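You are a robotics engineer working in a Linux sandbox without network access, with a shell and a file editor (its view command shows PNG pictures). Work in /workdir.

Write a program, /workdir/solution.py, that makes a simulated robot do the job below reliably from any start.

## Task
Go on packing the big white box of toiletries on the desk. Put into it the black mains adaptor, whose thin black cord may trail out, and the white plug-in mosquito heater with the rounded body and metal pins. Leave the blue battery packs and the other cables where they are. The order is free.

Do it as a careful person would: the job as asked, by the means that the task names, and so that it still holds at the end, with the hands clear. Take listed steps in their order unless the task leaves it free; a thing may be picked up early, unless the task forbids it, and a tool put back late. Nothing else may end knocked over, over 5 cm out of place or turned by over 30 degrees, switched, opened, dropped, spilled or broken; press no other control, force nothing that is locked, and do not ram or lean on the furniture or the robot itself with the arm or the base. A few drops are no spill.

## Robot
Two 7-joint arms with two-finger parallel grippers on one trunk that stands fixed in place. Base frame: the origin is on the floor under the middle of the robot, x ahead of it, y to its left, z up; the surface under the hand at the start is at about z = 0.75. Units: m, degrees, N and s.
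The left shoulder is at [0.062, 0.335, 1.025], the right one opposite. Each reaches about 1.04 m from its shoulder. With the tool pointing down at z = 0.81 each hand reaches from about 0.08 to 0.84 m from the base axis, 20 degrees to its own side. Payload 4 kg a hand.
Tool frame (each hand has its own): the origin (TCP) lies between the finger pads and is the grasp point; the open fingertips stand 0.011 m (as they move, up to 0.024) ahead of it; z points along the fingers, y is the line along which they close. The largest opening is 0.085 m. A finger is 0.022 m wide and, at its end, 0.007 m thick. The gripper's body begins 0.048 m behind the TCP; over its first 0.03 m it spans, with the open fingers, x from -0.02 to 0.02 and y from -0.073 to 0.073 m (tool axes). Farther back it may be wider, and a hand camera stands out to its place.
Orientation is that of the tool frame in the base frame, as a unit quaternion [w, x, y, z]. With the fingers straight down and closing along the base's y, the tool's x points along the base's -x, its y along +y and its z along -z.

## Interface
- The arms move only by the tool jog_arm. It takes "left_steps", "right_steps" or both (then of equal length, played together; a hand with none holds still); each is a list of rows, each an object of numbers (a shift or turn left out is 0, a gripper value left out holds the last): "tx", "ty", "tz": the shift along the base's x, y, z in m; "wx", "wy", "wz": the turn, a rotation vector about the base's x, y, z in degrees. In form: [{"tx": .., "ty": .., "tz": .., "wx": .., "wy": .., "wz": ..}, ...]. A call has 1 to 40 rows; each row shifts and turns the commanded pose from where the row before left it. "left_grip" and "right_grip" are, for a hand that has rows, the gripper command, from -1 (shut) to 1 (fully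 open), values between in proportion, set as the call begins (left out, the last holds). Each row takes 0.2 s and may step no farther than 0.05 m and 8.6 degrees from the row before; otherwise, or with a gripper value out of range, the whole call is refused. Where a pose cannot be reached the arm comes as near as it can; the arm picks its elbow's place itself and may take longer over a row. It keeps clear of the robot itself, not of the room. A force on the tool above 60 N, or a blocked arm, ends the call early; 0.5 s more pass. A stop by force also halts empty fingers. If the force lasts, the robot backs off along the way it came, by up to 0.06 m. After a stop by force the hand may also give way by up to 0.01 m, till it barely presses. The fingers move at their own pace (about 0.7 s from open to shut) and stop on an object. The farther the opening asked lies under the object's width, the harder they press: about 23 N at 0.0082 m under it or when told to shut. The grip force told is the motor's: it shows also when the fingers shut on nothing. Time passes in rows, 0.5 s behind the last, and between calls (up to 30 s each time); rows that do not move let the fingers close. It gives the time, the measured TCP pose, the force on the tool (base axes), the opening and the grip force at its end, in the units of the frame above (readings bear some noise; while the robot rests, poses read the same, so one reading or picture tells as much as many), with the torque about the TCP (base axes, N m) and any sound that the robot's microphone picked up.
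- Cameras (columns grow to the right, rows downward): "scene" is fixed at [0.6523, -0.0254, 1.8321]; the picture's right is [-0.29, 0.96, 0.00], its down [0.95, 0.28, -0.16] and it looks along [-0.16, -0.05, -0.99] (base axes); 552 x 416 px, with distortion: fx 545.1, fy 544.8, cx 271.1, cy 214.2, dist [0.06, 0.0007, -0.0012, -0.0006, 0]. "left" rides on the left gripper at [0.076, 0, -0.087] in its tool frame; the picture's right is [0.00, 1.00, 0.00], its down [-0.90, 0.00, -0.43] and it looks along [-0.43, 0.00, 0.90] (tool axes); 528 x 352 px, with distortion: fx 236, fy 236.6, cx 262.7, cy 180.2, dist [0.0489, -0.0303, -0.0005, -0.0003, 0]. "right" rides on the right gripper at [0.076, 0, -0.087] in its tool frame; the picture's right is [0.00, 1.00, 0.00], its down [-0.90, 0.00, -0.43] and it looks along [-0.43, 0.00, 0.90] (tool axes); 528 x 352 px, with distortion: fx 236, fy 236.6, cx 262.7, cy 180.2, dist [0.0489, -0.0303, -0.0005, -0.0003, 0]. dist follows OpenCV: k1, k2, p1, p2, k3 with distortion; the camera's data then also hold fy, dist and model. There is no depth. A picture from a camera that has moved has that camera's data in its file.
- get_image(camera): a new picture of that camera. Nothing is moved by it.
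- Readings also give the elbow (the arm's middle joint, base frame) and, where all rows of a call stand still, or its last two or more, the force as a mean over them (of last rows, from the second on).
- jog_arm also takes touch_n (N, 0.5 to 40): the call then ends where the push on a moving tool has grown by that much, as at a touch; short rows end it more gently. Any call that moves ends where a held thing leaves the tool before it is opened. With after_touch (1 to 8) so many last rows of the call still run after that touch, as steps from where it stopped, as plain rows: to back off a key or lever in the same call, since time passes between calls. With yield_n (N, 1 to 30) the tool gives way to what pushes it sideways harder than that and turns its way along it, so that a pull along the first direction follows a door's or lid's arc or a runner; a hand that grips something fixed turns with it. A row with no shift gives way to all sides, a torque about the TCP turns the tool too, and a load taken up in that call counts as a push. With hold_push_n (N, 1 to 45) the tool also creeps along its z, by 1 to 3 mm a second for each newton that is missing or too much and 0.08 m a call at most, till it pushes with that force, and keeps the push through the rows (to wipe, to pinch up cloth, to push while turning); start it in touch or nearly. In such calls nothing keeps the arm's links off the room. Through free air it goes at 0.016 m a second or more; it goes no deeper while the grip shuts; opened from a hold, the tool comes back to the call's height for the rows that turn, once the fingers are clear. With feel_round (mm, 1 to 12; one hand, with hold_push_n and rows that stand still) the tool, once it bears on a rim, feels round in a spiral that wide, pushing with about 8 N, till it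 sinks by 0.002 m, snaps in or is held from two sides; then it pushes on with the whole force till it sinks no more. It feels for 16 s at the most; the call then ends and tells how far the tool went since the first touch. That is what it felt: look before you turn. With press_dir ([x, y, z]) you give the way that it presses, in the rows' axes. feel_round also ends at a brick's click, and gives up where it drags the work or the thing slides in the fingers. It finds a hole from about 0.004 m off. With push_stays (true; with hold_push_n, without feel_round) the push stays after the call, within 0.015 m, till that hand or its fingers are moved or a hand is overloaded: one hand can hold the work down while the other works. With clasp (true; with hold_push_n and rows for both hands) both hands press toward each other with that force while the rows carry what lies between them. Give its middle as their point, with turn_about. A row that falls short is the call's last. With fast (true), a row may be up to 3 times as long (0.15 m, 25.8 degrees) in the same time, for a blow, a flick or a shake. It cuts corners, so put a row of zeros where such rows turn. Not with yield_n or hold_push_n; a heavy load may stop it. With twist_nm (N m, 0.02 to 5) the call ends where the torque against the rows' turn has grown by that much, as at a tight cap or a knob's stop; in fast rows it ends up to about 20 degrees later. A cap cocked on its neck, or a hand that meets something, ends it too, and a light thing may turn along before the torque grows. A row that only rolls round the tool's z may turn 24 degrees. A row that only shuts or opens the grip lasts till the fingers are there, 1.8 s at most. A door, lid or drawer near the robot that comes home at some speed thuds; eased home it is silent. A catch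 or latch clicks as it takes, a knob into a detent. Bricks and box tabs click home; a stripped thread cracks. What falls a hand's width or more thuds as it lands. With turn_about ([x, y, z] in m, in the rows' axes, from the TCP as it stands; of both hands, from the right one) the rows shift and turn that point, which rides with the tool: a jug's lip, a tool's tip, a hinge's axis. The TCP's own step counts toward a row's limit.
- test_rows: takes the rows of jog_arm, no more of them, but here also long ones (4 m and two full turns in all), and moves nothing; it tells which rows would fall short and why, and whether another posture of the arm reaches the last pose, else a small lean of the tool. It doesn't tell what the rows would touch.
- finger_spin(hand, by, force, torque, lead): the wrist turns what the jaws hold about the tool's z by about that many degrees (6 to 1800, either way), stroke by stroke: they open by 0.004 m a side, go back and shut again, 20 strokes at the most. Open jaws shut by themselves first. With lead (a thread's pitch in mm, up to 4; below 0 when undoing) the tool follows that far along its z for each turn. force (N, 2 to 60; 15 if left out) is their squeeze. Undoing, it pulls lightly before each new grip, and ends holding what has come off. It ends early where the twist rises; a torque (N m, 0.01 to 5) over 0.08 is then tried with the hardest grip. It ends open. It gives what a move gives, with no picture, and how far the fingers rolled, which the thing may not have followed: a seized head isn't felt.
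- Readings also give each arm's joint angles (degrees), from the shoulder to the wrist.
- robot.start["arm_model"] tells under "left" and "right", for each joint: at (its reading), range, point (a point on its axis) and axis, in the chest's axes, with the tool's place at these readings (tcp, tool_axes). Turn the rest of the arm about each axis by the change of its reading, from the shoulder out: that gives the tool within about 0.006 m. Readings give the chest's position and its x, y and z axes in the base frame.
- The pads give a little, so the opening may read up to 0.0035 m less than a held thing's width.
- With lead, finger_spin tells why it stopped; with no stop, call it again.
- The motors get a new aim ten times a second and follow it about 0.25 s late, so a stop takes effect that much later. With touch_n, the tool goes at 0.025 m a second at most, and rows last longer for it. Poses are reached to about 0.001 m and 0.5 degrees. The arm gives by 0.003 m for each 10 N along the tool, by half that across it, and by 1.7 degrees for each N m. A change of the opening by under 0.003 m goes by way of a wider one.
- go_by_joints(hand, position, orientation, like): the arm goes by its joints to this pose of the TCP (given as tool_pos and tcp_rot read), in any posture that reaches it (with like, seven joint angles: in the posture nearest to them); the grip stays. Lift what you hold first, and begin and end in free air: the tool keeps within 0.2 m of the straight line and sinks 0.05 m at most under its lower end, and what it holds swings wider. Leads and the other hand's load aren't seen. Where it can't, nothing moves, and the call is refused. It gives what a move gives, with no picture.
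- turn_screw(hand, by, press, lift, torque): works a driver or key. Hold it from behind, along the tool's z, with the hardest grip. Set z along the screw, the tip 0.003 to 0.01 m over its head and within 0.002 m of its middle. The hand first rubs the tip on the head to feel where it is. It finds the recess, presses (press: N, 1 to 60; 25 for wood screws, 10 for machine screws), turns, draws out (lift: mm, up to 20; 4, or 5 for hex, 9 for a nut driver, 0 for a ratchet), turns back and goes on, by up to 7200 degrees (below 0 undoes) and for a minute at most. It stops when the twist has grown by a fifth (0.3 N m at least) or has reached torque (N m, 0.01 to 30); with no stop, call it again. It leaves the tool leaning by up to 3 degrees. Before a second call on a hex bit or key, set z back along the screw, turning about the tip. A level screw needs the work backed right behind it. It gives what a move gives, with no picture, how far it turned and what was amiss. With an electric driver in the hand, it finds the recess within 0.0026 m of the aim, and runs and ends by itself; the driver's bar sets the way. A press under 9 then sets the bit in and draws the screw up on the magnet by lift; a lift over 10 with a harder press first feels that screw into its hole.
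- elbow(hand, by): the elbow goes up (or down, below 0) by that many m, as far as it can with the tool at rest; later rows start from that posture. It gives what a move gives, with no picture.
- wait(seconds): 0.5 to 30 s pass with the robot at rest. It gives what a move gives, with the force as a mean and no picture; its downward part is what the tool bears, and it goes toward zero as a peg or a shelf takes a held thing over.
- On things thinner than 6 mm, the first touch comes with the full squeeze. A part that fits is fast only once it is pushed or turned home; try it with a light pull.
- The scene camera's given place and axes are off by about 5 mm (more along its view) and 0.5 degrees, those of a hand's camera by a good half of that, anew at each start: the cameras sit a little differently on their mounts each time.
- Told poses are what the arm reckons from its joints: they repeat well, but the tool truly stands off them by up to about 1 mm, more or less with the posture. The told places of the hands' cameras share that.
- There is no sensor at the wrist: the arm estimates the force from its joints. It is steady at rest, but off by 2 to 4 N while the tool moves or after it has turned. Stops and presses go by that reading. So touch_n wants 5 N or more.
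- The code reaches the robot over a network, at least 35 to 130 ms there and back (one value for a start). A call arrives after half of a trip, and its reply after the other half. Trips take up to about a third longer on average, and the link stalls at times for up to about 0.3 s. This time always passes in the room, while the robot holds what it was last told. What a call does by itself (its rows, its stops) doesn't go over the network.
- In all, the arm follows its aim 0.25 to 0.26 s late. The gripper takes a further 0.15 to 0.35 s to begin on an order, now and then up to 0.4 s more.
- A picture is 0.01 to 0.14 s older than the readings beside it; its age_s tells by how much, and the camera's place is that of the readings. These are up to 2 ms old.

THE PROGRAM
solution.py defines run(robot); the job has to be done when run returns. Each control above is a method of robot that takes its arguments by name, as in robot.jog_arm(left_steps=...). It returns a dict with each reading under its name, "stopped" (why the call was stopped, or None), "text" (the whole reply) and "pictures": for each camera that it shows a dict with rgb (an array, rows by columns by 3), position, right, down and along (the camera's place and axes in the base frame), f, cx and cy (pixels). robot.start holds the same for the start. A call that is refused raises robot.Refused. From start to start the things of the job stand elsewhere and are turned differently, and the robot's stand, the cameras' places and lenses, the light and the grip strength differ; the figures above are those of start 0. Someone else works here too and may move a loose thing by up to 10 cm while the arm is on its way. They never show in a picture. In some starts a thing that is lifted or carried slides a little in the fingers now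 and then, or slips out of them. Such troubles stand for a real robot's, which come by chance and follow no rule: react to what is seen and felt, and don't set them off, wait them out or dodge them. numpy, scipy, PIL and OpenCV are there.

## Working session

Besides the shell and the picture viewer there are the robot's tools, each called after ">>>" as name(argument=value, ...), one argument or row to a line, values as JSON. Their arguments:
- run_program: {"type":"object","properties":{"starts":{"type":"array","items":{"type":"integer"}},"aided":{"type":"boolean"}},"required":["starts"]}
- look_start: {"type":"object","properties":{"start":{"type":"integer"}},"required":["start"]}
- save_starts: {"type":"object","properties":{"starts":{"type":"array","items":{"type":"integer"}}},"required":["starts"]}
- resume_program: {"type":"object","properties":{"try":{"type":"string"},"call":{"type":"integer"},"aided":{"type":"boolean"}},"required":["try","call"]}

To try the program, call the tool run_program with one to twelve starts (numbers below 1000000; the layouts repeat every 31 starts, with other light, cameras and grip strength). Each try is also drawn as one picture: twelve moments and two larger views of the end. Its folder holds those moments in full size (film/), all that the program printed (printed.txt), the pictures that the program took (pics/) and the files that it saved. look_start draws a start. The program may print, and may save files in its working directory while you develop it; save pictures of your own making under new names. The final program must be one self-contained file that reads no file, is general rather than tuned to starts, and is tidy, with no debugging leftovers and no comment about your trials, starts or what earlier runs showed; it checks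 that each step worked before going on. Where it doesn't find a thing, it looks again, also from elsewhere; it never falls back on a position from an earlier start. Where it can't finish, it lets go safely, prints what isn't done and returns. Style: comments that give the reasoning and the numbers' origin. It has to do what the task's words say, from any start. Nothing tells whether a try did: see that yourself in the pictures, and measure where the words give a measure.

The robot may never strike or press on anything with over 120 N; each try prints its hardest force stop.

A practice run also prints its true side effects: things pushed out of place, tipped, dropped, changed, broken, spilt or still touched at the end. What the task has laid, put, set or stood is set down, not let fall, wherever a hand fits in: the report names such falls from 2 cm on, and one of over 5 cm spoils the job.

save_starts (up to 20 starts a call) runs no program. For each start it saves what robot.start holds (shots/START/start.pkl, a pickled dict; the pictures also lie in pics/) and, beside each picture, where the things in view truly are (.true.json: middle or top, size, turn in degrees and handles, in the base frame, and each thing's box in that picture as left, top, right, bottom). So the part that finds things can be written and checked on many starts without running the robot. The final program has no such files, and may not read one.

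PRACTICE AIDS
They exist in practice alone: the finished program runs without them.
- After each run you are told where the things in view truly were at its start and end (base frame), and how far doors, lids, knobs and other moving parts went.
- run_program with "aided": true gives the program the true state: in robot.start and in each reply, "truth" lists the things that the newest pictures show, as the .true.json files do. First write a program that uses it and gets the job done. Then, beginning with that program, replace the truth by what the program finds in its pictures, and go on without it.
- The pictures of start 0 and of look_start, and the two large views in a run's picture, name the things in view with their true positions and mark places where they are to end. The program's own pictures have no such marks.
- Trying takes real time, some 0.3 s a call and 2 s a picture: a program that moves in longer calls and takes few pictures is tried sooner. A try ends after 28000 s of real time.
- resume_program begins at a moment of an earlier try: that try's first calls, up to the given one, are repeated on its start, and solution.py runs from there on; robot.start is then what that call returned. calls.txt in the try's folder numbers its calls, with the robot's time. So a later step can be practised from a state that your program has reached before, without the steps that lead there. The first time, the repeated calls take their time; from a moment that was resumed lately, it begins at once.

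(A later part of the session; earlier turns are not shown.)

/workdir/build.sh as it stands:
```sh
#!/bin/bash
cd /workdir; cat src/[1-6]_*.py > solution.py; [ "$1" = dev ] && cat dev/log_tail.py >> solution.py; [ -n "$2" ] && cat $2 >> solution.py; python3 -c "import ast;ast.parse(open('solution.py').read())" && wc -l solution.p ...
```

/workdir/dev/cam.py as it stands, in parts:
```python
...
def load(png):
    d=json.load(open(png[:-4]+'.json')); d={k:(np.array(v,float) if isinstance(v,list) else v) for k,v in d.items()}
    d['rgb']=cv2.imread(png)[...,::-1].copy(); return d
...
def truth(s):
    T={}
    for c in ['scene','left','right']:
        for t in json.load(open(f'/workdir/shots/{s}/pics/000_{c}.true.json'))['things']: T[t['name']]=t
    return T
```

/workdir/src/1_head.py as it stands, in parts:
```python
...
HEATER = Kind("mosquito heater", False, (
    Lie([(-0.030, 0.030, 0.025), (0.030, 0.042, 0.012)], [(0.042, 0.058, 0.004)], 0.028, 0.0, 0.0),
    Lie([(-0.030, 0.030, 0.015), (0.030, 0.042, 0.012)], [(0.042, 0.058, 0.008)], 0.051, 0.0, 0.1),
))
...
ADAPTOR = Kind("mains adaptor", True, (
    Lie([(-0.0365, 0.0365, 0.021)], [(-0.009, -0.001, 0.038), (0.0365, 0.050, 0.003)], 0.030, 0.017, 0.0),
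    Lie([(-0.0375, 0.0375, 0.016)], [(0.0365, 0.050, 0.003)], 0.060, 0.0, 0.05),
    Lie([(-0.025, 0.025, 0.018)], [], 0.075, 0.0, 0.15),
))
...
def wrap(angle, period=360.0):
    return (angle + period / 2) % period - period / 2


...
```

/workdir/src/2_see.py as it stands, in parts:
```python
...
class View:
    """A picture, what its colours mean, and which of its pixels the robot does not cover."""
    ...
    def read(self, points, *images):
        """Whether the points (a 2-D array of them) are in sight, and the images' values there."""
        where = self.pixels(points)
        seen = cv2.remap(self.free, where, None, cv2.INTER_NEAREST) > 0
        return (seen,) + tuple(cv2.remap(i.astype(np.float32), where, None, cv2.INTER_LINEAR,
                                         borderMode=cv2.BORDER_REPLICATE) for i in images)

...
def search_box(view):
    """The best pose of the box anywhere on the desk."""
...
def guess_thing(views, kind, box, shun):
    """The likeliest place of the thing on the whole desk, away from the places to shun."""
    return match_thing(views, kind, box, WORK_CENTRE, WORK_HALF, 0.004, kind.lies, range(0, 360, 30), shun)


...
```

```bash
cd /workdir && cat src/6_job.py
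```

```text
# ---------------------------------------------------------------- the job

SURE = 0.55      # from close above the things match by 0.75 to 0.9, anything else by under 0.5
BOX_SEEN = 0.45  # the rim scores 0.6 to 1 where it is, under 0.3 elsewhere
TRIES = 6
VANTAGES = [(0.55, 0.15), (0.55, -0.15), (0.78, 0.33), (0.78, -0.33), (0.36, 0.15), (0.36, -0.15), (0.88, 0.0)]


def nearer_hand(xy):
    return "left" if xy[1] > 0 else "right"


def heap_grew(before, after, kind, where=True):
    """Whether the box holds a new patch as wide and high as a good part of the thing."""
    rise = cv2.morphologyEx(after.height - before.height, cv2.MORPH_OPEN, disc(0.007, CELL))
    new = (rise > 0.012) & (after.restless < 0.5) & where
    x0, x1, half = kind.lies[0].body[0]
    return new.sum() * CELL ** 2 > 0.35 * (x1 - x0) * 2 * half


class Packer:
    def __init__(self, robot):
        self.arms = Arms(robot)
        self.overview = [View(camera, robot.start["pictures"][camera], robot.start) for camera in ("scene", *SIDE)]
        self.box = None
        self.contents = None
        self.held = None    # while a thing is in the fingers: the hand, and the pose where it took it

    # ---- finding

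    def look_from_above(self, hand, xy, eye_z=1.07, yaws=(135, 180, 90)):
        self.arms.travel(hand, viewing_pose(hand, np.asarray(xy), eye_z, yaws), FULL_OPENING, within=0.05)
        return self.arms.look(hand)

    def adopt_box(self, box, error=0.0):
        """Take over a good sighting of the box, unless it differs by less than that camera's error."""
        if box.score < BOX_SEEN:
            return False
        if self.box is None:
            self.box = box
        else:    # its two ends are alike, and the map of the contents has to keep its own
            turned = wrap(box.yaw - self.box.yaw, 180)
            if np.linalg.norm(box.xy - self.box.xy) > error or abs(turned) > 3:
                self.box = box._replace(yaw=self.box.yaw + turned)
        return True

    def check_box(self, view):
        """The box may have been moved: it has to be seen where it is thought to be, or anew."""
        if not self.adopt_box(fit_box(view, self.box, 0.015)[0]):
            scene = self.arms.look("scene")
            if not (self.adopt_box(fit_box(scene, self.box, 0.018)[0], 0.018)
                    or self.adopt_box(search_box(scene)) or self.adopt_box(search_box(view))):
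                raise Setback("the box is out of sight")

    def searching_views(self):
        """Pictures of the desk, ever more thorough: the latest overview, a new one with the arms
        out of the way (for three guesses), and then the hands' views from all over the desk."""
        yield self.overview
        self.arms.park()
        self.overview = [self.arms.look(camera) for camera in ("scene", *SIDE)]
        self.adopt_box(search_box(self.overview[0]), 0.018)
        yield from [self.overview] * 3
        for vantage in VANTAGES:
            yield [self.look_from_above(nearer_hand(vantage), vantage, 1.15, (180, 135))]

    def find_on_desk(self, kind):
        """Look from close above at each likely place. None if the thing is nowhere on the desk."""
        shun = []
        for views in self.searching_views():
            if self.box is None and not self.adopt_box(search_box(views[0])):
                continue
            guess = guess_thing(views, kind, self.box, shun)
            if guess.score > 0.25:
                view = self.look_from_above(nearer_hand(guess.xy), guess.xy)
                self.check_box(view)
                thing = find_thing(view, kind, self.box, guess.xy)
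                if thing.score > SURE:
                    return thing
                shun.append(guess.xy)
        if self.box is None:
            raise Setback("the box is not to be found")
        return None

    def see_again(self, view, thing):
        """The thing in a new picture: where it was, or where someone has moved it since."""
        seen = fit_thing(view, thing, self.box)
        if seen.score > SURE and np.linalg.norm(seen.xy - thing.xy) < 0.01 and abs(seen.yaw - thing.yaw) < 10:
            return seen
        return find_thing(view, thing.kind, self.box, thing.xy)

    def inspect_box(self, hand):
        """Map the contents from four points, far enough apart for heights to some 0.002."""
        views = []
        for x, y in ((-0.02, 0.06), (0.03, 0.0), (-0.02, -0.06), (-0.02, 0.0)):
            views.append(self.look_from_above(hand, self.box.xy + [x, y * SIDE[hand]], 1.08, (180,)))
            if len(views) == 1:
                self.check_box(views[0])
        if not self.adopt_box(measure_box(views, self.box)):
            raise Setback("the box was not in the same place in all pictures")
        self.contents = map_contents(views, self.box)

    # ---- picking up

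    def choose(self, thing):
        """The best plan that the arm can follow, or None."""
        later = None
        if thing.kind is HEATER:    # only to leave it room; as it will go in, the cord toward the robot
            later = guess_thing(self.overview, ADAPTOR, self.box, [])._replace(lie=ADAPTOR.lies[0], yaw=180.0)
        for plan in plans_leaving_room(self.contents, self.box, thing, later):
            hand, take = plan.grip.hand, grasp_pose(thing, plan.grip)
            above, give = raised(take, CARRY_Z), release_pose(self.box, plan.place, plan.grip)
            if self.arms.off(other(hand), park_pose(other(hand))) > 0.05:
                self.arms.travel(hand, above, plan.grip.opening, within=0.05)    # the test minds the other arm
            if self.arms.can_follow(hand, [above, take, above, raised(give, CARRY_Z), give]):
                return plan
        return None

    def slide_clear(self, thing):
        """Too near the wall for the open hand: press on it with shut fingers and draw it away."""
        nudges = np.eye(2) * 0.001
        away = box_distance(self.box, thing.xy + nudges) - box_distance(self.box, thing.xy - nudges)
        away /= np.linalg.norm(away)
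        yaw = np.degrees(np.arctan2(away[1], away[0]))    # the hand leans away from the wall
        fingertip = tool_axes(yaw, CAMERA_TILT) @ [-0.011, 0, tip_ahead(0)]
        pose = Pose(at_height(thing.xy, DESK_Z + thing.lie.height) - fingertip, yaw, CAMERA_TILT)
        hand = min(SIDE, key=lambda h: (max(strain(h, *pose), 0.5), h != nearer_hand(thing.xy)))
        if strain(hand, *pose) > 1 or wall_clearance(self.box, pose, 0.0) < 0.004:
            raise Setback(f"no hand gets at the {thing.kind.name}")
        self.arms.travel(hand, raised(pose, CARRY_Z), FULL_OPENING)
        seen = self.see_again(self.arms.look(hand), thing)
        if np.linalg.norm(seen.xy - thing.xy) > 0.01:
            return seen
        self.arms.set_opening(hand, 0.0)
        self.land(hand, pose, pose.position[2] - 0.012)
        start = self.arms.pose(hand)
        if abs(start.position[2] - pose.position[2]) > 0.009:
            raise Setback(f"the fingers did not land on the {thing.kind.name}")
        # The pads' rubber holds better on the thing than the thing does on the desk.
        goal = start._replace(position=start.position + at_height(0.04 * away, 0.0))
        self.arms.jog({hand: self.arms.rows(hand, [(goal, 0.005)])}, hold_push_n=LIGHT_TOUCH, press_dir=[0.0, 0.0, -1.0])
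        self.arms.rise(hand)
        self.arms.set_opening(hand, FULL_OPENING)
        return find_thing(self.arms.look(hand), thing.kind, self.box, thing.xy)

    def go_down_to(self, thing, grip):
        """Bring the open fingers round the thing, looking from above and again from just over it.
        Gives the thing as last seen, and whether the hand went all the way."""
        hand, above = grip.hand, raised(grasp_pose(thing, grip), CARRY_Z)
        if self.arms.off(hand, above) > 0.004 or abs(self.arms.width(hand) - grip.opening) > 0.003:
            self.arms.travel(hand, above, grip.opening)
        for gap in (0.045, 0.0):
            view = self.arms.look(hand)
            if gap:
                self.check_box(view)
            seen = self.see_again(view, thing)
            pose = grasp_pose(seen, grip)
            # The fingers hide part of the outline at the second look, which lowers the match.
            if (seen.score < SURE - 0.1 or seen.lie is not thing.lie or np.linalg.norm(seen.xy - thing.xy) > 0.012
                    or abs(wrap(seen.yaw - thing.yaw)) > 12 or wall_clearance(self.box, pose, grip.opening) < 0.003):
                return seen, False
            thing = seen
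            if self.arms.sink(hand, pose, pose.position[2] + gap, FIRM_TOUCH):
                raise Setback(f"the hand met something on its way down to the {thing.kind.name}")
        return thing, True

    def pick_up(self, thing):
        for _ in range(TRIES):
            if thing.score < SURE:
                break
            plan = self.choose(thing)
            if plan is None:
                thing = self.slide_clear(thing)
                continue
            hand = plan.grip.hand
            thing, arrived = self.go_down_to(thing, plan.grip)
            if arrived:
                self.held = hand, self.arms.pose(hand)
                self.arms.set_opening(hand, 0.0)
                # The pads give by up to 0.0035; a pad on the pins reads much wider.
                if abs(self.arms.width(hand) - width_of(thing.lie)) > 0.006:
                    raise Setback(f"the fingers did not close on the {thing.kind.name}'s body")
                self.arms.rise(hand)
                self.check_hold()
                return thing, plan
        raise Setback(f"the {thing.kind.name} is not where it was seen")

    # ---- setting down

    def check_hold(self):
        if self.held and self.arms.width(self.held[0]) < 0.012:    # narrower than any part but cord and pins
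            raise Setback("it slipped out of the fingers")

    def land(self, hand, pose, lowest):
        """Down to just above a pose and then on, gently, until something bears the hand."""
        self.arms.sink(hand, pose, pose.position[2] + 0.012, FIRM_TOUCH)
        self.check_hold()
        self.arms.sink(hand, pose, lowest, LIGHT_TOUCH, step=0.002)
        self.check_hold()

    def let_go(self, hand):
        opening = min(self.arms.width(hand) + RELEASE, FULL_OPENING)
        self.arms.set_opening(hand, opening)
        if self.arms.width(hand) < opening - 0.004:    # they open late at times
            self.arms.set_opening(hand, opening)
        self.held = None
        self.arms.rise(hand)

    def put_in(self, thing, grip, place):
        hand, shun = grip.hand, []
        for _ in range(3):
            planned = release_pose(self.box, place, grip)
            self.arms.travel(hand, raised(planned, CARRY_Z))
            self.check_hold()
            self.check_box(self.arms.look(hand))
            pose = release_pose(self.box, place, grip)
            if np.linalg.norm(pose.position - planned.position) < 0.02:
                self.land(hand, pose, FLOOR_Z + grip.offset[2] - 0.003)
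                # Much too high, it is the hand that has met something, and the thing would fall.
                if self.arms.pose(hand).position[2] < pose.position[2] + 0.018:
                    self.let_go(hand)
                    return place
                shun.append(place)
            place = best_place(self.contents, self.box, thing, grip, rest_maps(self.contents, thing), shun)
            if place is None:
                break
        raise Setback(f"the {thing.kind.name} finds no place in the box")

    def free_hands(self):
        """After a setback: what is still held goes back to where it was taken from."""
        if self.held:
            hand, pose = self.held
            if self.arms.width(hand) > 0.002 and self.arms.off(hand, pose) > 0.01:
                self.arms.travel(hand, raised(pose, CARRY_Z))
                self.arms.sink(hand, pose, pose.position[2] + 0.012, FIRM_TOUCH)
                self.arms.sink(hand, pose, pose.position[2] - 0.003, LIGHT_TOUCH, step=0.002)
            self.let_go(hand)

    # ---- the whole of it

    def try_packing(self, kind, without):
        """True if the thing is then seen in the box. without: an earlier map of the contents, or None."""
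        self.free_hands()
        thing = self.find_on_desk(kind)
        if thing is None:    # it may have slipped into the box
            self.inspect_box(nearer_hand(self.box.xy))
            return without is not None and heap_grew(without, self.contents, kind)
        if self.contents is None:
            self.inspect_box(nearer_hand(self.box.xy + 0.5 * thing.xy))
        thing, plan = self.pick_up(thing)
        place = self.put_in(thing, plan.grip, plan.place)
        if kind.dark and dark_body_at(self.arms.look(plan.grip.hand), self.box, place):
            return True
        before = self.contents
        self.inspect_box(plan.grip.hand)
        return heap_grew(before, self.contents, kind, np.linalg.norm(CELLS - place.xy, axis=-1) < 0.06)


def run(robot):
    packer, undone = Packer(robot), []
    # The heater first: the adaptor's cord sweeps over the desk and then lies across the rim.
    for kind in (HEATER, ADAPTOR):
        without = None
        for _ in range(TRIES):
            without = without or packer.contents
            try:
                if packer.try_packing(kind, without):
                    print(f"The {kind.name} lies in the box.")
                    break
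                print(f"The {kind.name} is not seen in the box.")
            except (Setback, robot.Refused) as setback:
                print(f"Setback with the {kind.name}: {setback}.")
        else:
            undone.append(kind.name)
    try:
        packer.free_hands()
        packer.arms.park()
    except (Setback, robot.Refused) as setback:
        print(f"Not done: the hands are not clear, as {setback}.")
    for name in undone:
        print(f"Not done: the {name} is not known to be in the box.")
```

```bash
cd /workdir && ./build.sh dev && cat dev/cam.py dev/tsee.py && ls shots | head -50 && ls shots/0 shots/0/pics
```

```text
1099 solution.py
import numpy as np, cv2
def project(pic,P):
    d=np.asarray(P,float)-pic['position']
    z=d@pic['along']; x=d@pic['right']/z; y=d@pic['down']/z
    k1,k2,p1,p2,k3=pic['dist']; r2=x*x+y*y; s=1+r2*(k1+r2*(k2+r2*k3))
    return np.stack([pic['cx']+pic['f']*(x*s+2*p1*x*y+p2*(r2+2*x*x)),pic['cy']+pic['fy']*(y*s+p1*(r2+2*y*y)+2*p2*x*y)],-1)
import json
def load(png):
    d=json.load(open(png[:-4]+'.json')); d={k:(np.array(v,float) if isinstance(v,list) else v) for k,v in d.items()}
    d['rgb']=cv2.imread(png)[...,::-1].copy(); return d
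def boxview(pic,c,yaw,z=0.77,res=0.001,hx=0.13,hy=0.17):
    a=np.radians(yaw); u=np.array([np.cos(a),np.sin(a),0]); v=np.array([-np.sin(a),np.cos(a),0])
    U,V=np.meshgrid(np.arange(-hy,hy,res),np.arange(-hx,hx,res))
    P=np.array([c[0],c[1],z])+U[...,None]*u-V[...,None]*v
    uv=project(pic,P).astype(np.float32)
    return cv2.remap(pic['rgb'],uv[...,0],uv[...,1],cv2.INTER_CUBIC)
def truth(s):
    T={}
    for c in ['scene','left','right']:
        for t in json.load(open(f'/workdir/shots/{s}/pics/000_{c}.true.json'))['things']: T[t['name']]=t
    return T
import sys,pickle,time,glob; sys.path.insert(0,'/workdir/dev')
from cam import truth
exec(''.join(open(f).read() for f in sorted(glob.glob('/workdir/src/[12]_*.py'))))
def tru(T):
    a=np.array(T['black mains adaptor']['centre'][:2]); h=np.array(T['white plug-in mosquito heater']['centre'][:2]); b=T['big white box']
    return a+[0.0025,0.009],h+[0,0.014],b
if __name__=='__main__':
  for s in list(range(30))+list(range(31,40)):
    d=pickle.load(open(f'/workdir/shots/{s}/start.pkl','rb')); a,h,b=tru(truth(s)); o=f'{s:2d}'
    t0=time.time()
    v=[View(c,d['pictures'][c],d) for c in ('scene','left','right')]; bx=search_box(v[0])
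    o+=' box %s %4.1f %.2f'%(np.round((bx.xy-b['centre'][:2])*1000).astype(int),wrap(bx.yaw-b['yaw'],180),bx.score)
    for k,p in((HEATER,h),(ADAPTOR,a)):
        t=find_thing(v,k,bx,WORK_CENTRE,WORK_HALF); t2=find_thing(v,k,bx,WORK_CENTRE,WORK_HALF,[t.xy]); o+=' | %s %s %4.0f L%d %.2f'%(k.name[1],np.round((t.xy-p)*1000).astype(int),t.yaw,k.lies.index(t.lie),t.score); o+=" (%.2f %s)"%(t2.score,t2.xy.round(2))
    print(o,'%.1fs'%(time.time()-t0))
0
1
10
11
12
13
14
15
16
17
18
19
2
20
21
22
23
24
25
26
27
28
29
3
31
32
33
34
35
36
37
38
39
4
5
6
7
8
9
shots/0:
pics
start.pkl

shots/0/pics:
000_left.json
000_left.png
000_left.true.json
000_right.json
000_right.png
000_right.true.json
000_scene.json
000_scene.png
000_scene.true.json
```

```bash
cd /workdir && cat > dev/tsee.py <<'E'
import sys,pickle,time,glob; sys.path.insert(0,'/workdir/dev')
from cam import truth
exec(''.join(open(f).read() for f in sorted(glob.glob('/workdir/src/[12]_*.py'))))
def tru(T):
    a=np.array(T['black mains adaptor']['centre'][:2]); h=np.array(T['white plug-in mosquito heater']['centre'][:2]); b=T['big white box']
    return a+[0.0025,0.009],h+[0,0.014],b
if __name__=='__main__':
  for s in list(range(30))+list(range(31,40)):
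    d=pickle.load(open(f'/workdir/shots/{s}/start.pkl','rb')); a,h,b=tru(truth(s)); o=f'{s:2d}'
    t0=time.time()
    v=[View(c,d['pictures'][c],d) for c in ('scene','left','right')]; bx=search_box(v[0])
    o+=' box %s %4.1f %.2f'%(np.round((bx.xy-b['centre'][:2])*1000).astype(int),wrap(bx.yaw-b['yaw'],180),bx.score)
    for k,p in((HEATER,h),(ADAPTOR,a)):
        t=guess_thing(v,k,bx,[]); t2=guess_thing(v,k,bx,[t.xy]); o+=' | %s %s %4.0f L%d %.2f'%(k.name[1],np.round((t.xy-p)*1000).astype(int),t.yaw,k.lies.index(t.lie),t.score); o+=" (%.2f %s)"%(t2.score,t2.xy.round(2))
    print(o,'%.1fs'%(time.time()-t0))
E
python3 dev/tsee.py
```

```text
 0 box [-8 -5]  0.1 0.98 | o [ -6 -12]   90 L0 0.58 (0.40 [ 0.77 -0.47]) | a [ 4 -1]  210 L0 0.69 (0.19 [ 0.48 -0.16]) 2.7s
 1 box [3 9] -0.1 0.94 | o [4 4]  270 L0 0.63 (0.41 [ 0.83 -0.43]) | a [-2  3]  210 L0 0.67 (0.27 [0.87 0.41]) 2.6s
 2 box [  0 -10]  0.6 0.65 | o [  2 -12]   90 L0 0.55 (0.38 [0.8 0.4]) | a [-4 -1]   30 L0 0.60 (0.08 [ 0.49 -0.17]) 2.7s
 3 box [5 3]  0.3 0.98 | o [ 2 -2]  270 L0 0.59 (0.42 [ 0.82 -0.36]) | a [-4 -3]  210 L0 0.68 (0.16 [ 0.55 -0.07]) 2.7s
 4 box [-4 -5] -0.4 0.88 | o [-2 -6]  270 L0 0.79 (0.45 [ 0.83 -0.45]) | a [-4 -3]  210 L0 0.78 (0.14 [0.81 0.46]) 2.9s
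 5 box [4 6]  0.2 0.90 | o [4 6]  270 L0 0.55 (0.40 [ 0.87 -0.38]) | a [-2  1]  210 L0 0.61 (0.16 [0.71 0.48]) 3.0s
 6 box [-9  2] -0.2 0.72 | o [-6 -2]   90 L0 0.58 (0.45 [0.76 0.05]) | a [0 5]  210 L0 0.69 (0.28 [0.97 0.46]) 2.9s
 7 box [9 0]  0.3 0.97 | o [6 0]  270 L0 0.67 (0.40 [ 0.79 -0.43]) | a [ 0 -1]  210 L0 0.76 (0.16 [ 0.55 -0.12]) 2.9s
 8 box [-3  6]  0.3 0.97 | o [-6  2]  270 L0 0.63 (0.22 [ 0.62 -0.48]) | a [-4  5]   30 L0 0.74 (0.24 [1.02 0.37]) 2.9s
 9 box [4 7]  0.7 0.92 | o [2 2]  270 L0 0.65 (0.36 [0.81 0.43]) | a [0 5]  210 L0 0.68 (0.30 [0.87 0.38]) 2.8s
10 box [-3  0]  0.3 0.98 | o [-2 -4]  270 L0 0.63 (0.30 [0.63 0.4 ]) | a [0 3]  210 L0 0.75 (0.16 [ 0.48 -0.16]) 2.8s
11 box [-4 -4]  0.3 0.87 | o [-4 -4]  270 L0 0.60 (0.35 [ 0.83 -0.44]) | a [-2 -5]  210 L0 0.69 (0.25 [0.82 0.42]) 2.9s
12 box [-5  3]  0.1 0.76 | o [-4 -4]   90 L0 0.54 (0.40 [ 0.87 -0.48]) | a [-6  3]  210 L0 0.67 (0.23 [0.78 0.43]) 2.9s
13 box [-8 -8]  0.1 0.89 | o [-8 -8]   90 L0 0.54 (0.35 [ 0.92 -0.52]) | a [ 2 -1]  210 L0 0.63 (0.20 [ 0.53 -0.16]) 3.0s
14 box [-8  3] -0.2 0.92 | o [-10   2]  270 L0 0.55 (0.35 [ 0.74 -0.06]) | a [-4  5]  210 L0 0.70 (0.14 [0.96 0.37]) 2.9s
15 box [-10  -1] -0.1 0.74 | o [-8  0]  270 L0 0.58 (0.42 [ 0.78 -0.45]) | a [ 2 -1]   30 L0 0.58 (0.15 [ 0.53 -0.14]) 2.8s
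16 box [5 1]  0.3 0.90 | o [ 2 -2]  270 L0 0.70 (0.39 [ 0.85 -0.52]) | a [ 0 -3]  210 L0 0.76 (0.26 [0.71 0.38]) 2.8s
17 box [-1 -4]  0.1 0.88 | o [ 4 -8]  270 L0 0.59 (0.41 [ 0.9  -0.48]) | a [-2  3]   30 L0 0.70 (0.24 [0.8 0.4]) 2.9s
18 box [ -2 -10]  0.8 0.77 | o [ -6 -14]  270 L0 0.61 (0.43 [ 0.82 -0.45]) | a [0 1]   30 L0 0.55 (0.14 [0.73 0.49]) 2.8s
19 box [ 7 -3] -0.3 0.75 | o [ 6 -2]  270 L0 0.54 (0.39 [0.79 0.36]) | a [0 1]  210 L0 0.58 (0.15 [1.02 0.36]) 2.8s
20 box [ 7 10] -0.1 0.60 | o [-4  2]    0 L0 0.60 (0.41 [ 0.8  -0.49]) | a [2 1]  210 L0 0.64 (0.21 [0.22 0.08]) 2.9s
21 box [-3  5] -0.7 0.85 | o [-2  0]   90 L0 0.60 (0.34 [ 0.8  -0.48]) | a [-4  7]   30 L0 0.55 (0.20 [0.77 0.12]) 2.8s
22 box [-7  3]  0.4 0.78 | o [-6 -8]   90 L0 0.59 (0.23 [ 0.84 -0.47]) | a [-4  3]  210 L0 0.63 (0.19 [0.73 0.42]) 2.9s
23 box [ 1 -2]  0.0 0.92 | o [-2 -4]  270 L0 0.66 (0.34 [ 0.87 -0.5 ]) | a [ 0 -1]  210 L0 0.62 (0.30 [0.86 0.42]) 2.8s
24 box [ -5 -12]  0.6 0.83 | o [ -6 -12]  270 L0 0.61 (0.33 [0.73 0.4 ]) | a [-4 -5]  210 L0 0.52 (0.19 [0.78 0.11]) 2.9s
25 box [3 6]  0.6 0.80 | o [2 6]  270 L0 0.67 (0.42 [ 0.66 -0.45]) | a [0 1]   30 L0 0.61 (0.26 [0.83 0.48]) 3.0s
26 box [-6 -1]  0.4 0.85 | o [-2 -4]  270 L0 0.59 (0.38 [ 0.81 -0.48]) | a [ 0 -5]   30 L0 0.63 (0.11 [ 0.48 -0.15]) 2.8s
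27 box [ 8 10]  0.8 0.68 | o [2 0]  270 L0 0.62 (0.34 [ 0.66 -0.52]) | a [ 0 -1]  210 L0 0.62 (0.14 [ 0.55 -0.11]) 2.9s
28 box [-1  2]  0.7 0.90 | o [ 0 -4]  270 L0 0.65 (0.41 [ 0.82 -0.52]) | a [-2  3]  210 L0 0.73 (0.20 [0.89 0.12]) 2.8s
29 box [-4  6] -0.1 0.79 | o [-4  2]  270 L0 0.61 (0.40 [ 0.88 -0.49]) | a [-6  5]  210 L0 0.68 (0.10 [ 0.6  -0.17]) 2.9s
31 box [ 3 -5] -0.4 0.74 | o [ 2 -4]   90 L0 0.59 (0.34 [ 0.78 -0.51]) | a [ 0 -1]  210 L0 0.66 (0.12 [ 0.48 -0.16]) 2.7s
32 box [3 7] -0.1 0.88 | o [0 4]  270 L0 0.60 (0.37 [ 0.84 -0.46]) | a [-2  3]  210 L0 0.73 (0.30 [0.86 0.43]) 2.8s
33 box [-3 -3]  0.4 0.80 | o [-2 -4]  270 L0 0.67 (0.44 [ 0.86 -0.49]) | a [ 0 -1]  210 L0 0.73 (0.30 [0.83 0.42]) 2.8s
34 box [ 1 -5]  0.5 0.89 | o [-2 -2]  270 L0 0.65 (0.44 [ 0.85 -0.44]) | a [ 0 -3]  210 L0 0.66 (0.20 [0.82 0.47]) 2.7s
35 box [-8 -6]  0.2 0.87 | o [-6 -6]  270 L0 0.56 (0.30 [ 0.83 -0.44]) | a [-8 -3]  210 L0 0.66 (0.19 [1.   0.45]) 2.5s
36 box [0 6]  0.6 0.77 | o [0 2]  270 L0 0.68 (0.45 [ 0.68 -0.35]) | a [-2  5]  210 L0 0.73 (0.20 [0.84 0.18]) 2.5s
37 box [ -9 -11] -0.9 0.80 | o [ -6 -10]   90 L0 0.59 (0.52 [0.7  0.04]) | a [0 1]   30 L0 0.62 (0.19 [ 0.48 -0.1 ]) 2.5s
38 box [-2 -7]  0.9 0.88 | o [-2 -8]   90 L0 0.61 (0.36 [ 0.82 -0.47]) | a [ 0 -5]   30 L0 0.53 (0.23 [0.87 0.41]) 2.5s
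39 box [ 4 -6]  0.1 0.72 | o [ 2 -2]  270 L0 0.62 (0.50 [ 0.62 -0.54]) | a [ 0 -3]  210 L0 0.76 (0.13 [ 0.48 -0.21]) 2.5s
```

>>> run_program(
  starts=[1,3,14],
)

```text
start 1: the program ran to its end; ended at 95 s after 53 calls; force stops 0; side effects: none; picture: runs/009_start1/film.png
truly, at the start (base frame, m): black mains adaptor middle [0.564, -0.144, 0.765], turned -92.0 degrees; big white box middle [0.785, 0.029, 0.812], turned -75.0 degrees; white plug-in mosquito heater middle [0.58, 0.158, 0.764], turned -90.0 degrees; black cord of the mains adaptor middle [0.474, -0.147, 0.756]; barrel plug of the mains adaptor middle [0.562, -0.353, 0.754], turned -169.0 degrees
truly, at the end (base frame, m): black mains adaptor middle [0.798, 0.081, 0.789], turned 18.0 degrees; big white box middle [0.785, 0.029, 0.812], turned -75.0 degrees; white plug-in mosquito heater middle [0.872, -0.056, 0.787], turned -74.0 degrees
r L0 [ 0.568 -0.133] -148 s=0.88)
 * ranked_plans [Plan(1.14 Grip(left t0 p25 aside 0.000 open 0.066 c=0.17) Place([ 0.06  -0.033] 90 h=0.020 c=0.97)), Plan(1.38 Grip(left t0 p40 aside 0.000 open 0.066 c=0.42) Place([ 0.06  -0.057] 90 h=0.020 c=0.96))]
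     63.7 l+15 travel<choose<pick_up                  [ 0.5478 -0.1442  0.9389] y212 p25 w0.0665 g0 F[-0.3, 0.5, 0.2] 
 * can_follow True
 * choose Plan(1.14 Grip(left t0 p25 aside 0.000 open 0.066 c=0.17) Place([ 0.06  -0.033] 90 h=0.020 c=0.97))
   pic 15 left go_down_to<pick_up<try_packing
 * box Box([0.7858 0.0272] 103.7 s=0.17) False
   pic 16 scene check_box<go_down_to<pick_up
 * box Box([0.7878 0.0382] 104.9 s=0.94) True
 * see_again Thing(mains adaptor L0 [ 0.566 -0.134] -148 s=0.84)
     69.8 l 24 sink<go_down_to<pick_up                [ 0.5469 -0.1459  0.8241] y212 p25 w0.0665 g0 F[-1.6, 1.6, 2.7] 
   pic 17 left go_down_to<pick_up<try_packing
 * see_again Thing(mains adaptor L0 [ 0.567 -0.134] -148 s=0.77)
     72.6 l 10 sink<go_down_to<pick_up                [ 0.5474 -0.146   0.7783] y212 p25 w0.0665 g0 F[0.5, -0.4, -1.1] 
     74.5 l  1 set_opening<pick_up<try_packing        [ 0.5472 -0.1467  0.7791] y212 p25 w0.0437 g19 F[-0.7, -0.1, -0.9] 
     76.9 l  8 rise<pick_up<try_packing               [ 0.5475 -0.1453  0.9405] y212 p25 w0.0437 g20 F[1.4, 0.9, -1.5] 
 * pick_up [Thing(mains adaptor L0 [ 0.567 -0.134] -148 s=0.77), Plan(1.14 Grip(left t0 p25 aside 0.000 open 0.066 c=0.17) Place([ 0.06  -0.033] 90 h=0.020 c=0.97))]
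     79.2 l  9 travel<put_in<try_packing              [0.7804 0.0882 0.9386] y195 p25 w0.0437 g20 F[1.9, 1.0, -2.8] 
   pic 18 left put_in<try_packing<run
 * box Box([0.7848 0.0242] 104.9 s=0.98) True
     85.2 l 26 sink<land<put_in                       [0.7787 0.0835 0.8139] y195 p25 w0.0437 g19 F[-0.6, -0.3, -1.1] 
     87.7 l 19 sink<land<put_in                       [0.7799 0.0847 0.8049] y195 p25 w0.0437 g20 F[-1.8, -0.1, 0.6] stopped in row 9 (left hand): the force on the tool changed 
     88.9 l  1 set_opening<let_go<put_in              [0.7795 0.0852 0.8049] y195 p25 w0.0556 g0 F[-0.3, 1.0, -0.4] 
     90.9 l  7 rise<let_go<put_in                     [0.7789 0.0848 0.9397] y195 p25 w0.0556 g0 F[-0.2, -1.1, -0.4] 
 * put_in Place([ 0.06  -0.033] 90 h=0.020 c=0.97)
   pic 19 left try_packing<run<run
 * dark_body_at True
The mains adaptor lies in the box.
     94.5 l 14 travel<park<run                        [0.3803 0.4395 1.1001] y130 p35 w0.0556 g0 F[-0.4, -0.6, 0.1]

start 3: the program ran to its end; ended at 94 s after 54 calls; force stops 0; side effects: none; picture: runs/009_start3/film.png
truly, at the start (base frame, m): black mains adaptor middle [0.514, -0.094, 0.765], turned -92.0 degrees; big white box middle [0.745, 0.076, 0.812], turned -86.0 degrees; white plug-in mosquito heater middle [0.53, 0.208, 0.764], turned -90.0 degrees; black cord of the mains adaptor middle [0.424, -0.097, 0.756]; cap of the body lotion tube middle [0.655, -0.015, 0.767], turned -85.0 degrees; barrel plug of the mains adaptor middle [0.512, -0.303, 0.754], turned -169.0 degrees; white tube of body lotion middle [0.707, -0.01, 0.76], turned -85.0 degrees
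truly, at the end (base frame, m): black mains adaptor middle [0.753, 0.033, 0.77], turned 46.0 degrees; big white box middle [0.745, 0.076, 0.812], turned -86.0 degrees; white plug-in mosquito heater middle [0.724, 0.165, 0.791], turned -176.0 degrees
L0 [ 0.515 -0.079] -148 s=0.83)
 * ranked_plans [Plan(1.96 Grip(left t180 p25 aside 0.000 open 0.066 c=0.06) Place([-0.042  0.009] 225 h=0.002 c=1.90)), Plan(2.43 Grip(left t0 p25 aside 0.000 open 0.066 c=0.00) Place([-0.09  -0.045] 45 h=0.018 c=2.43))]
     61.0 l+14 travel<choose<pick_up                  [ 0.5056 -0.085   0.9391] y32 p25 w0.0664 g0 F[1.6, 2.9, -2.9] 
 * can_follow True
 * choose Plan(1.96 Grip(left t180 p25 aside 0.000 open 0.066 c=0.06) Place([-0.042  0.009] 225 h=0.002 c=1.90))
   pic 16 left go_down_to<pick_up<try_packing
 * box Box([0.7473 0.0755] 88.2 s=0.00) False
   pic 17 scene check_box<go_down_to<pick_up
 * box Box([0.7498 0.078 ] 94.1 s=0.95) True
 * see_again Thing(mains adaptor L0 [ 0.516 -0.085] -148 s=0.83)
     67.0 l 25 sink<go_down_to<pick_up                [ 0.5065 -0.0898  0.8239] y32 p25 w0.0664 g0 F[-0.3, -0.4, 3.9] 
   pic 18 left go_down_to<pick_up<try_packing
 * see_again Thing(mains adaptor L0 [ 0.517 -0.083] -148 s=0.66)
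     69.7 l 10 sink<go_down_to<pick_up                [ 0.5072 -0.0895  0.7808] y32 p25 w0.0664 g0 F[-0.2, -0.8, 0.7] 
     71.5 l  1 set_opening<pick_up<try_packing        [ 0.5072 -0.0895  0.7808] y32 p25 w0.0433 g38 F[0.1, -0.7, 0.5] 
     73.7 l  8 rise<pick_up<try_packing               [ 0.5074 -0.0893  0.9396] y32 p25 w0.0433 g39 F[-0.7, -2.1, -2.3] 
 * pick_up [Thing(mains adaptor L0 [ 0.517 -0.083] -148 s=0.66), Plan(1.96 Grip(left t180 p25 aside 0.000 open 0.066 c=0.06) Place([-0.042  0.009] 225 h=0.002 c=1.90))]
     77.2 l 15 travel<put_in<try_packing              [0.7496 0.025  0.9395] y139 p25 w0.0428 g39 F[-0.9, -2.4, -0.4] 
   pic 19 left put_in<try_packing<run
 * box Box([0.7468 0.075 ] 94.3 s=0.96) True
     83.9 l 30 sink<land<put_in                       [0.749  0.0261 0.7977] y140 p25 w0.0428 g38 F[1.4, -0.5, 1.1] 
     86.6 l 11 sink<land<put_in                       [0.7509 0.0247 0.7883] y139 p25 w0.0428 g39 F[-2.2, 1.0, -1.8] stopped in row 11 (left hand): the force on the tool changed
     87.8 l  1 set_opening<let_go<put_in              [0.7496 0.0251 0.7883] y139 p25 w0.0547 g0 F[-0.3, 2.1, -2.0] 
     90.0 l  8 rise<let_go<put_in                     [0.7504 0.025  0.9399] y139 p25 w0.0547 g0 F[-2.0, 0.2, -1.4] 
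 * put_in Place([-0.042  0.009] 225 h=0.002 c=1.90)
   pic 20 left try_packing<run<run
 * dark_body_at True
The mains adaptor lies in the box.
     93.5 l 14 travel<park<run                        [0.3787 0.4396 1.0996] y130 p35 w0.0547 g0 F[-1.2, 0.1, -1.8]

start 14: the program ran to its end; ended at 114 s after 62 calls; force stops 0; side effects: none; picture: runs/009_start14/film.png
truly, at the start (base frame, m): black mains adaptor middle [0.514, -0.194, 0.765], turned -92.0 degrees; big white box middle [0.714, 0.094, 0.813], turned -84.0 degrees; white plug-in mosquito heater middle [0.53, 0.108, 0.764], turned -90.0 degrees; white carton of cotton pads middle [0.63, 0.221, 0.763], turned -84.0 degrees; cap of the body lotion tube middle [0.625, 0.016, 0.768], turned -89.0 degrees; black cord of the mains adaptor middle [0.424, -0.197, 0.756]; white usb charger middle [0.693, 0.191, 0.766], turned 95.0 degrees; cap of the shampoo tube middle [0.696, 0.127, 0.767], turned -85.0 degrees; flat white carton of floss middle [0.695, 0.227, 0.758], turned -84.0 degrees
truly, at the end (base frame, m): black mains adaptor middle [0.738, 0.148, 0.79], turned 33.0 degrees; big white box middle [0.71, 0.105, 0.814], turned -86.0 degrees; white plug-in mosquito heater middle [0.716, 0.053, 0.769], turned 94.0 degrees; black cord of the mains adaptor middle [0.619, 0.203, 0.806]
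[ 0.513 -0.183] -150 s=0.87)
 * ranked_plans [Plan(1.54 Grip(left t0 p25 aside 0.000 open 0.066 c=0.28) Place([ 0.06  -0.033] 105 h=0.020 c=1.26)), Plan(1.80 Grip(left t0 p10 aside 0.000 open 0.066 c=0.77) Place([ 0.06  -0.009] 105 h=0.020 c=1.03))]
     83.0 l+16 travel<choose<pick_up                  [ 0.494  -0.194   0.9396] y210 p25 w0.0665 g0 F[-1.5, -2.2, 0.4] 
 * can_follow True
 * choose Plan(1.54 Grip(left t0 p25 aside 0.000 open 0.066 c=0.28) Place([ 0.06  -0.033] 105 h=0.020 c=1.26))
   pic 17 left go_down_to<pick_up<try_packing
 * box Box([0.711  0.0875] 89.9 s=0.01) False
   pic 18 scene check_box<go_down_to<pick_up
 * box Box([0.7055 0.097 ] 95.6 s=0.93) True
 * see_again Thing(mains adaptor L0 [ 0.517 -0.186] -150 s=0.84)
     89.0 l 25 sink<go_down_to<pick_up                [ 0.4964 -0.1979  0.8246] y210 p25 w0.0665 g0 F[-0.6, 0.5, -0.2] 
   pic 19 left go_down_to<pick_up<try_packing
 * see_again Thing(mains adaptor L0 [ 0.516 -0.186] -150 s=0.78)
     91.9 l 11 sink<go_down_to<pick_up                [ 0.4968 -0.1971  0.7791] y210 p25 w0.0665 g0 F[-0.2, -0.9, -0.2] 
     93.7 l  1 set_opening<pick_up<try_packing        [ 0.4966 -0.1972  0.78  ] y210 p25 w0.0444 g26 F[-0.7, -0.7, 1.1] 
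     96.0 l  8 rise<pick_up<try_packing               [ 0.4967 -0.1972  0.9401] y210 p25 w0.0440 g27 F[-2.1, -1.6, -2.0] 
 * pick_up [Thing(mains adaptor L0 [ 0.516 -0.186] -150 s=0.78), Plan(1.54 Grip(left t0 p25 aside 0.000 open 0.066 c=0.28) Place([ 0.06  -0.033] 105 h=0.020 c=1.26))]
     98.9 l 11 travel<put_in<try_packing              [0.7192 0.1464 0.9399] y200 p25 w0.0440 g26 F[0.7, 1.0, -0.3] 
   pic 20 left put_in<try_packing<run
 * box Box([0.7165 0.092 ] 96.1 s=0.88) True
    105.0 l 27 sink<land<put_in                       [0.7216 0.1466 0.8149] y201 p25 w0.0440 g26 F[-1.2, 0.7, 0.0] 
    107.2 l 19 sink<land<put_in                       [0.7219 0.1461 0.8083] y201 p25 w0.0435 g25 F[-0.1, -0.4, -0.4] stopped in row 8 (left hand): the force on the tool changed 
    108.3 l  1 set_opening<let_go<put_in              [0.7219 0.1461 0.8082] y201 p25 w0.0556 g0 F[-0.1, -1.0, -1.2] 
    110.2 l  7 rise<let_go<put_in                     [0.7219 0.147  0.9407] y201 p25 w0.0556 g0 F[1.3, -1.9, -0.6] 
 * put_in Place([ 0.06  -0.033] 105 h=0.020 c=1.26)
   pic 21 left try_packing<run<run
 * dark_body_at True
The mains adaptor lies in the box.
    113.5 l 12 travel<park<run                        [0.3798 0.4395 1.1003] y130 p35 w0.0556 g0 F[1.5, -0.7, -1.3]
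```

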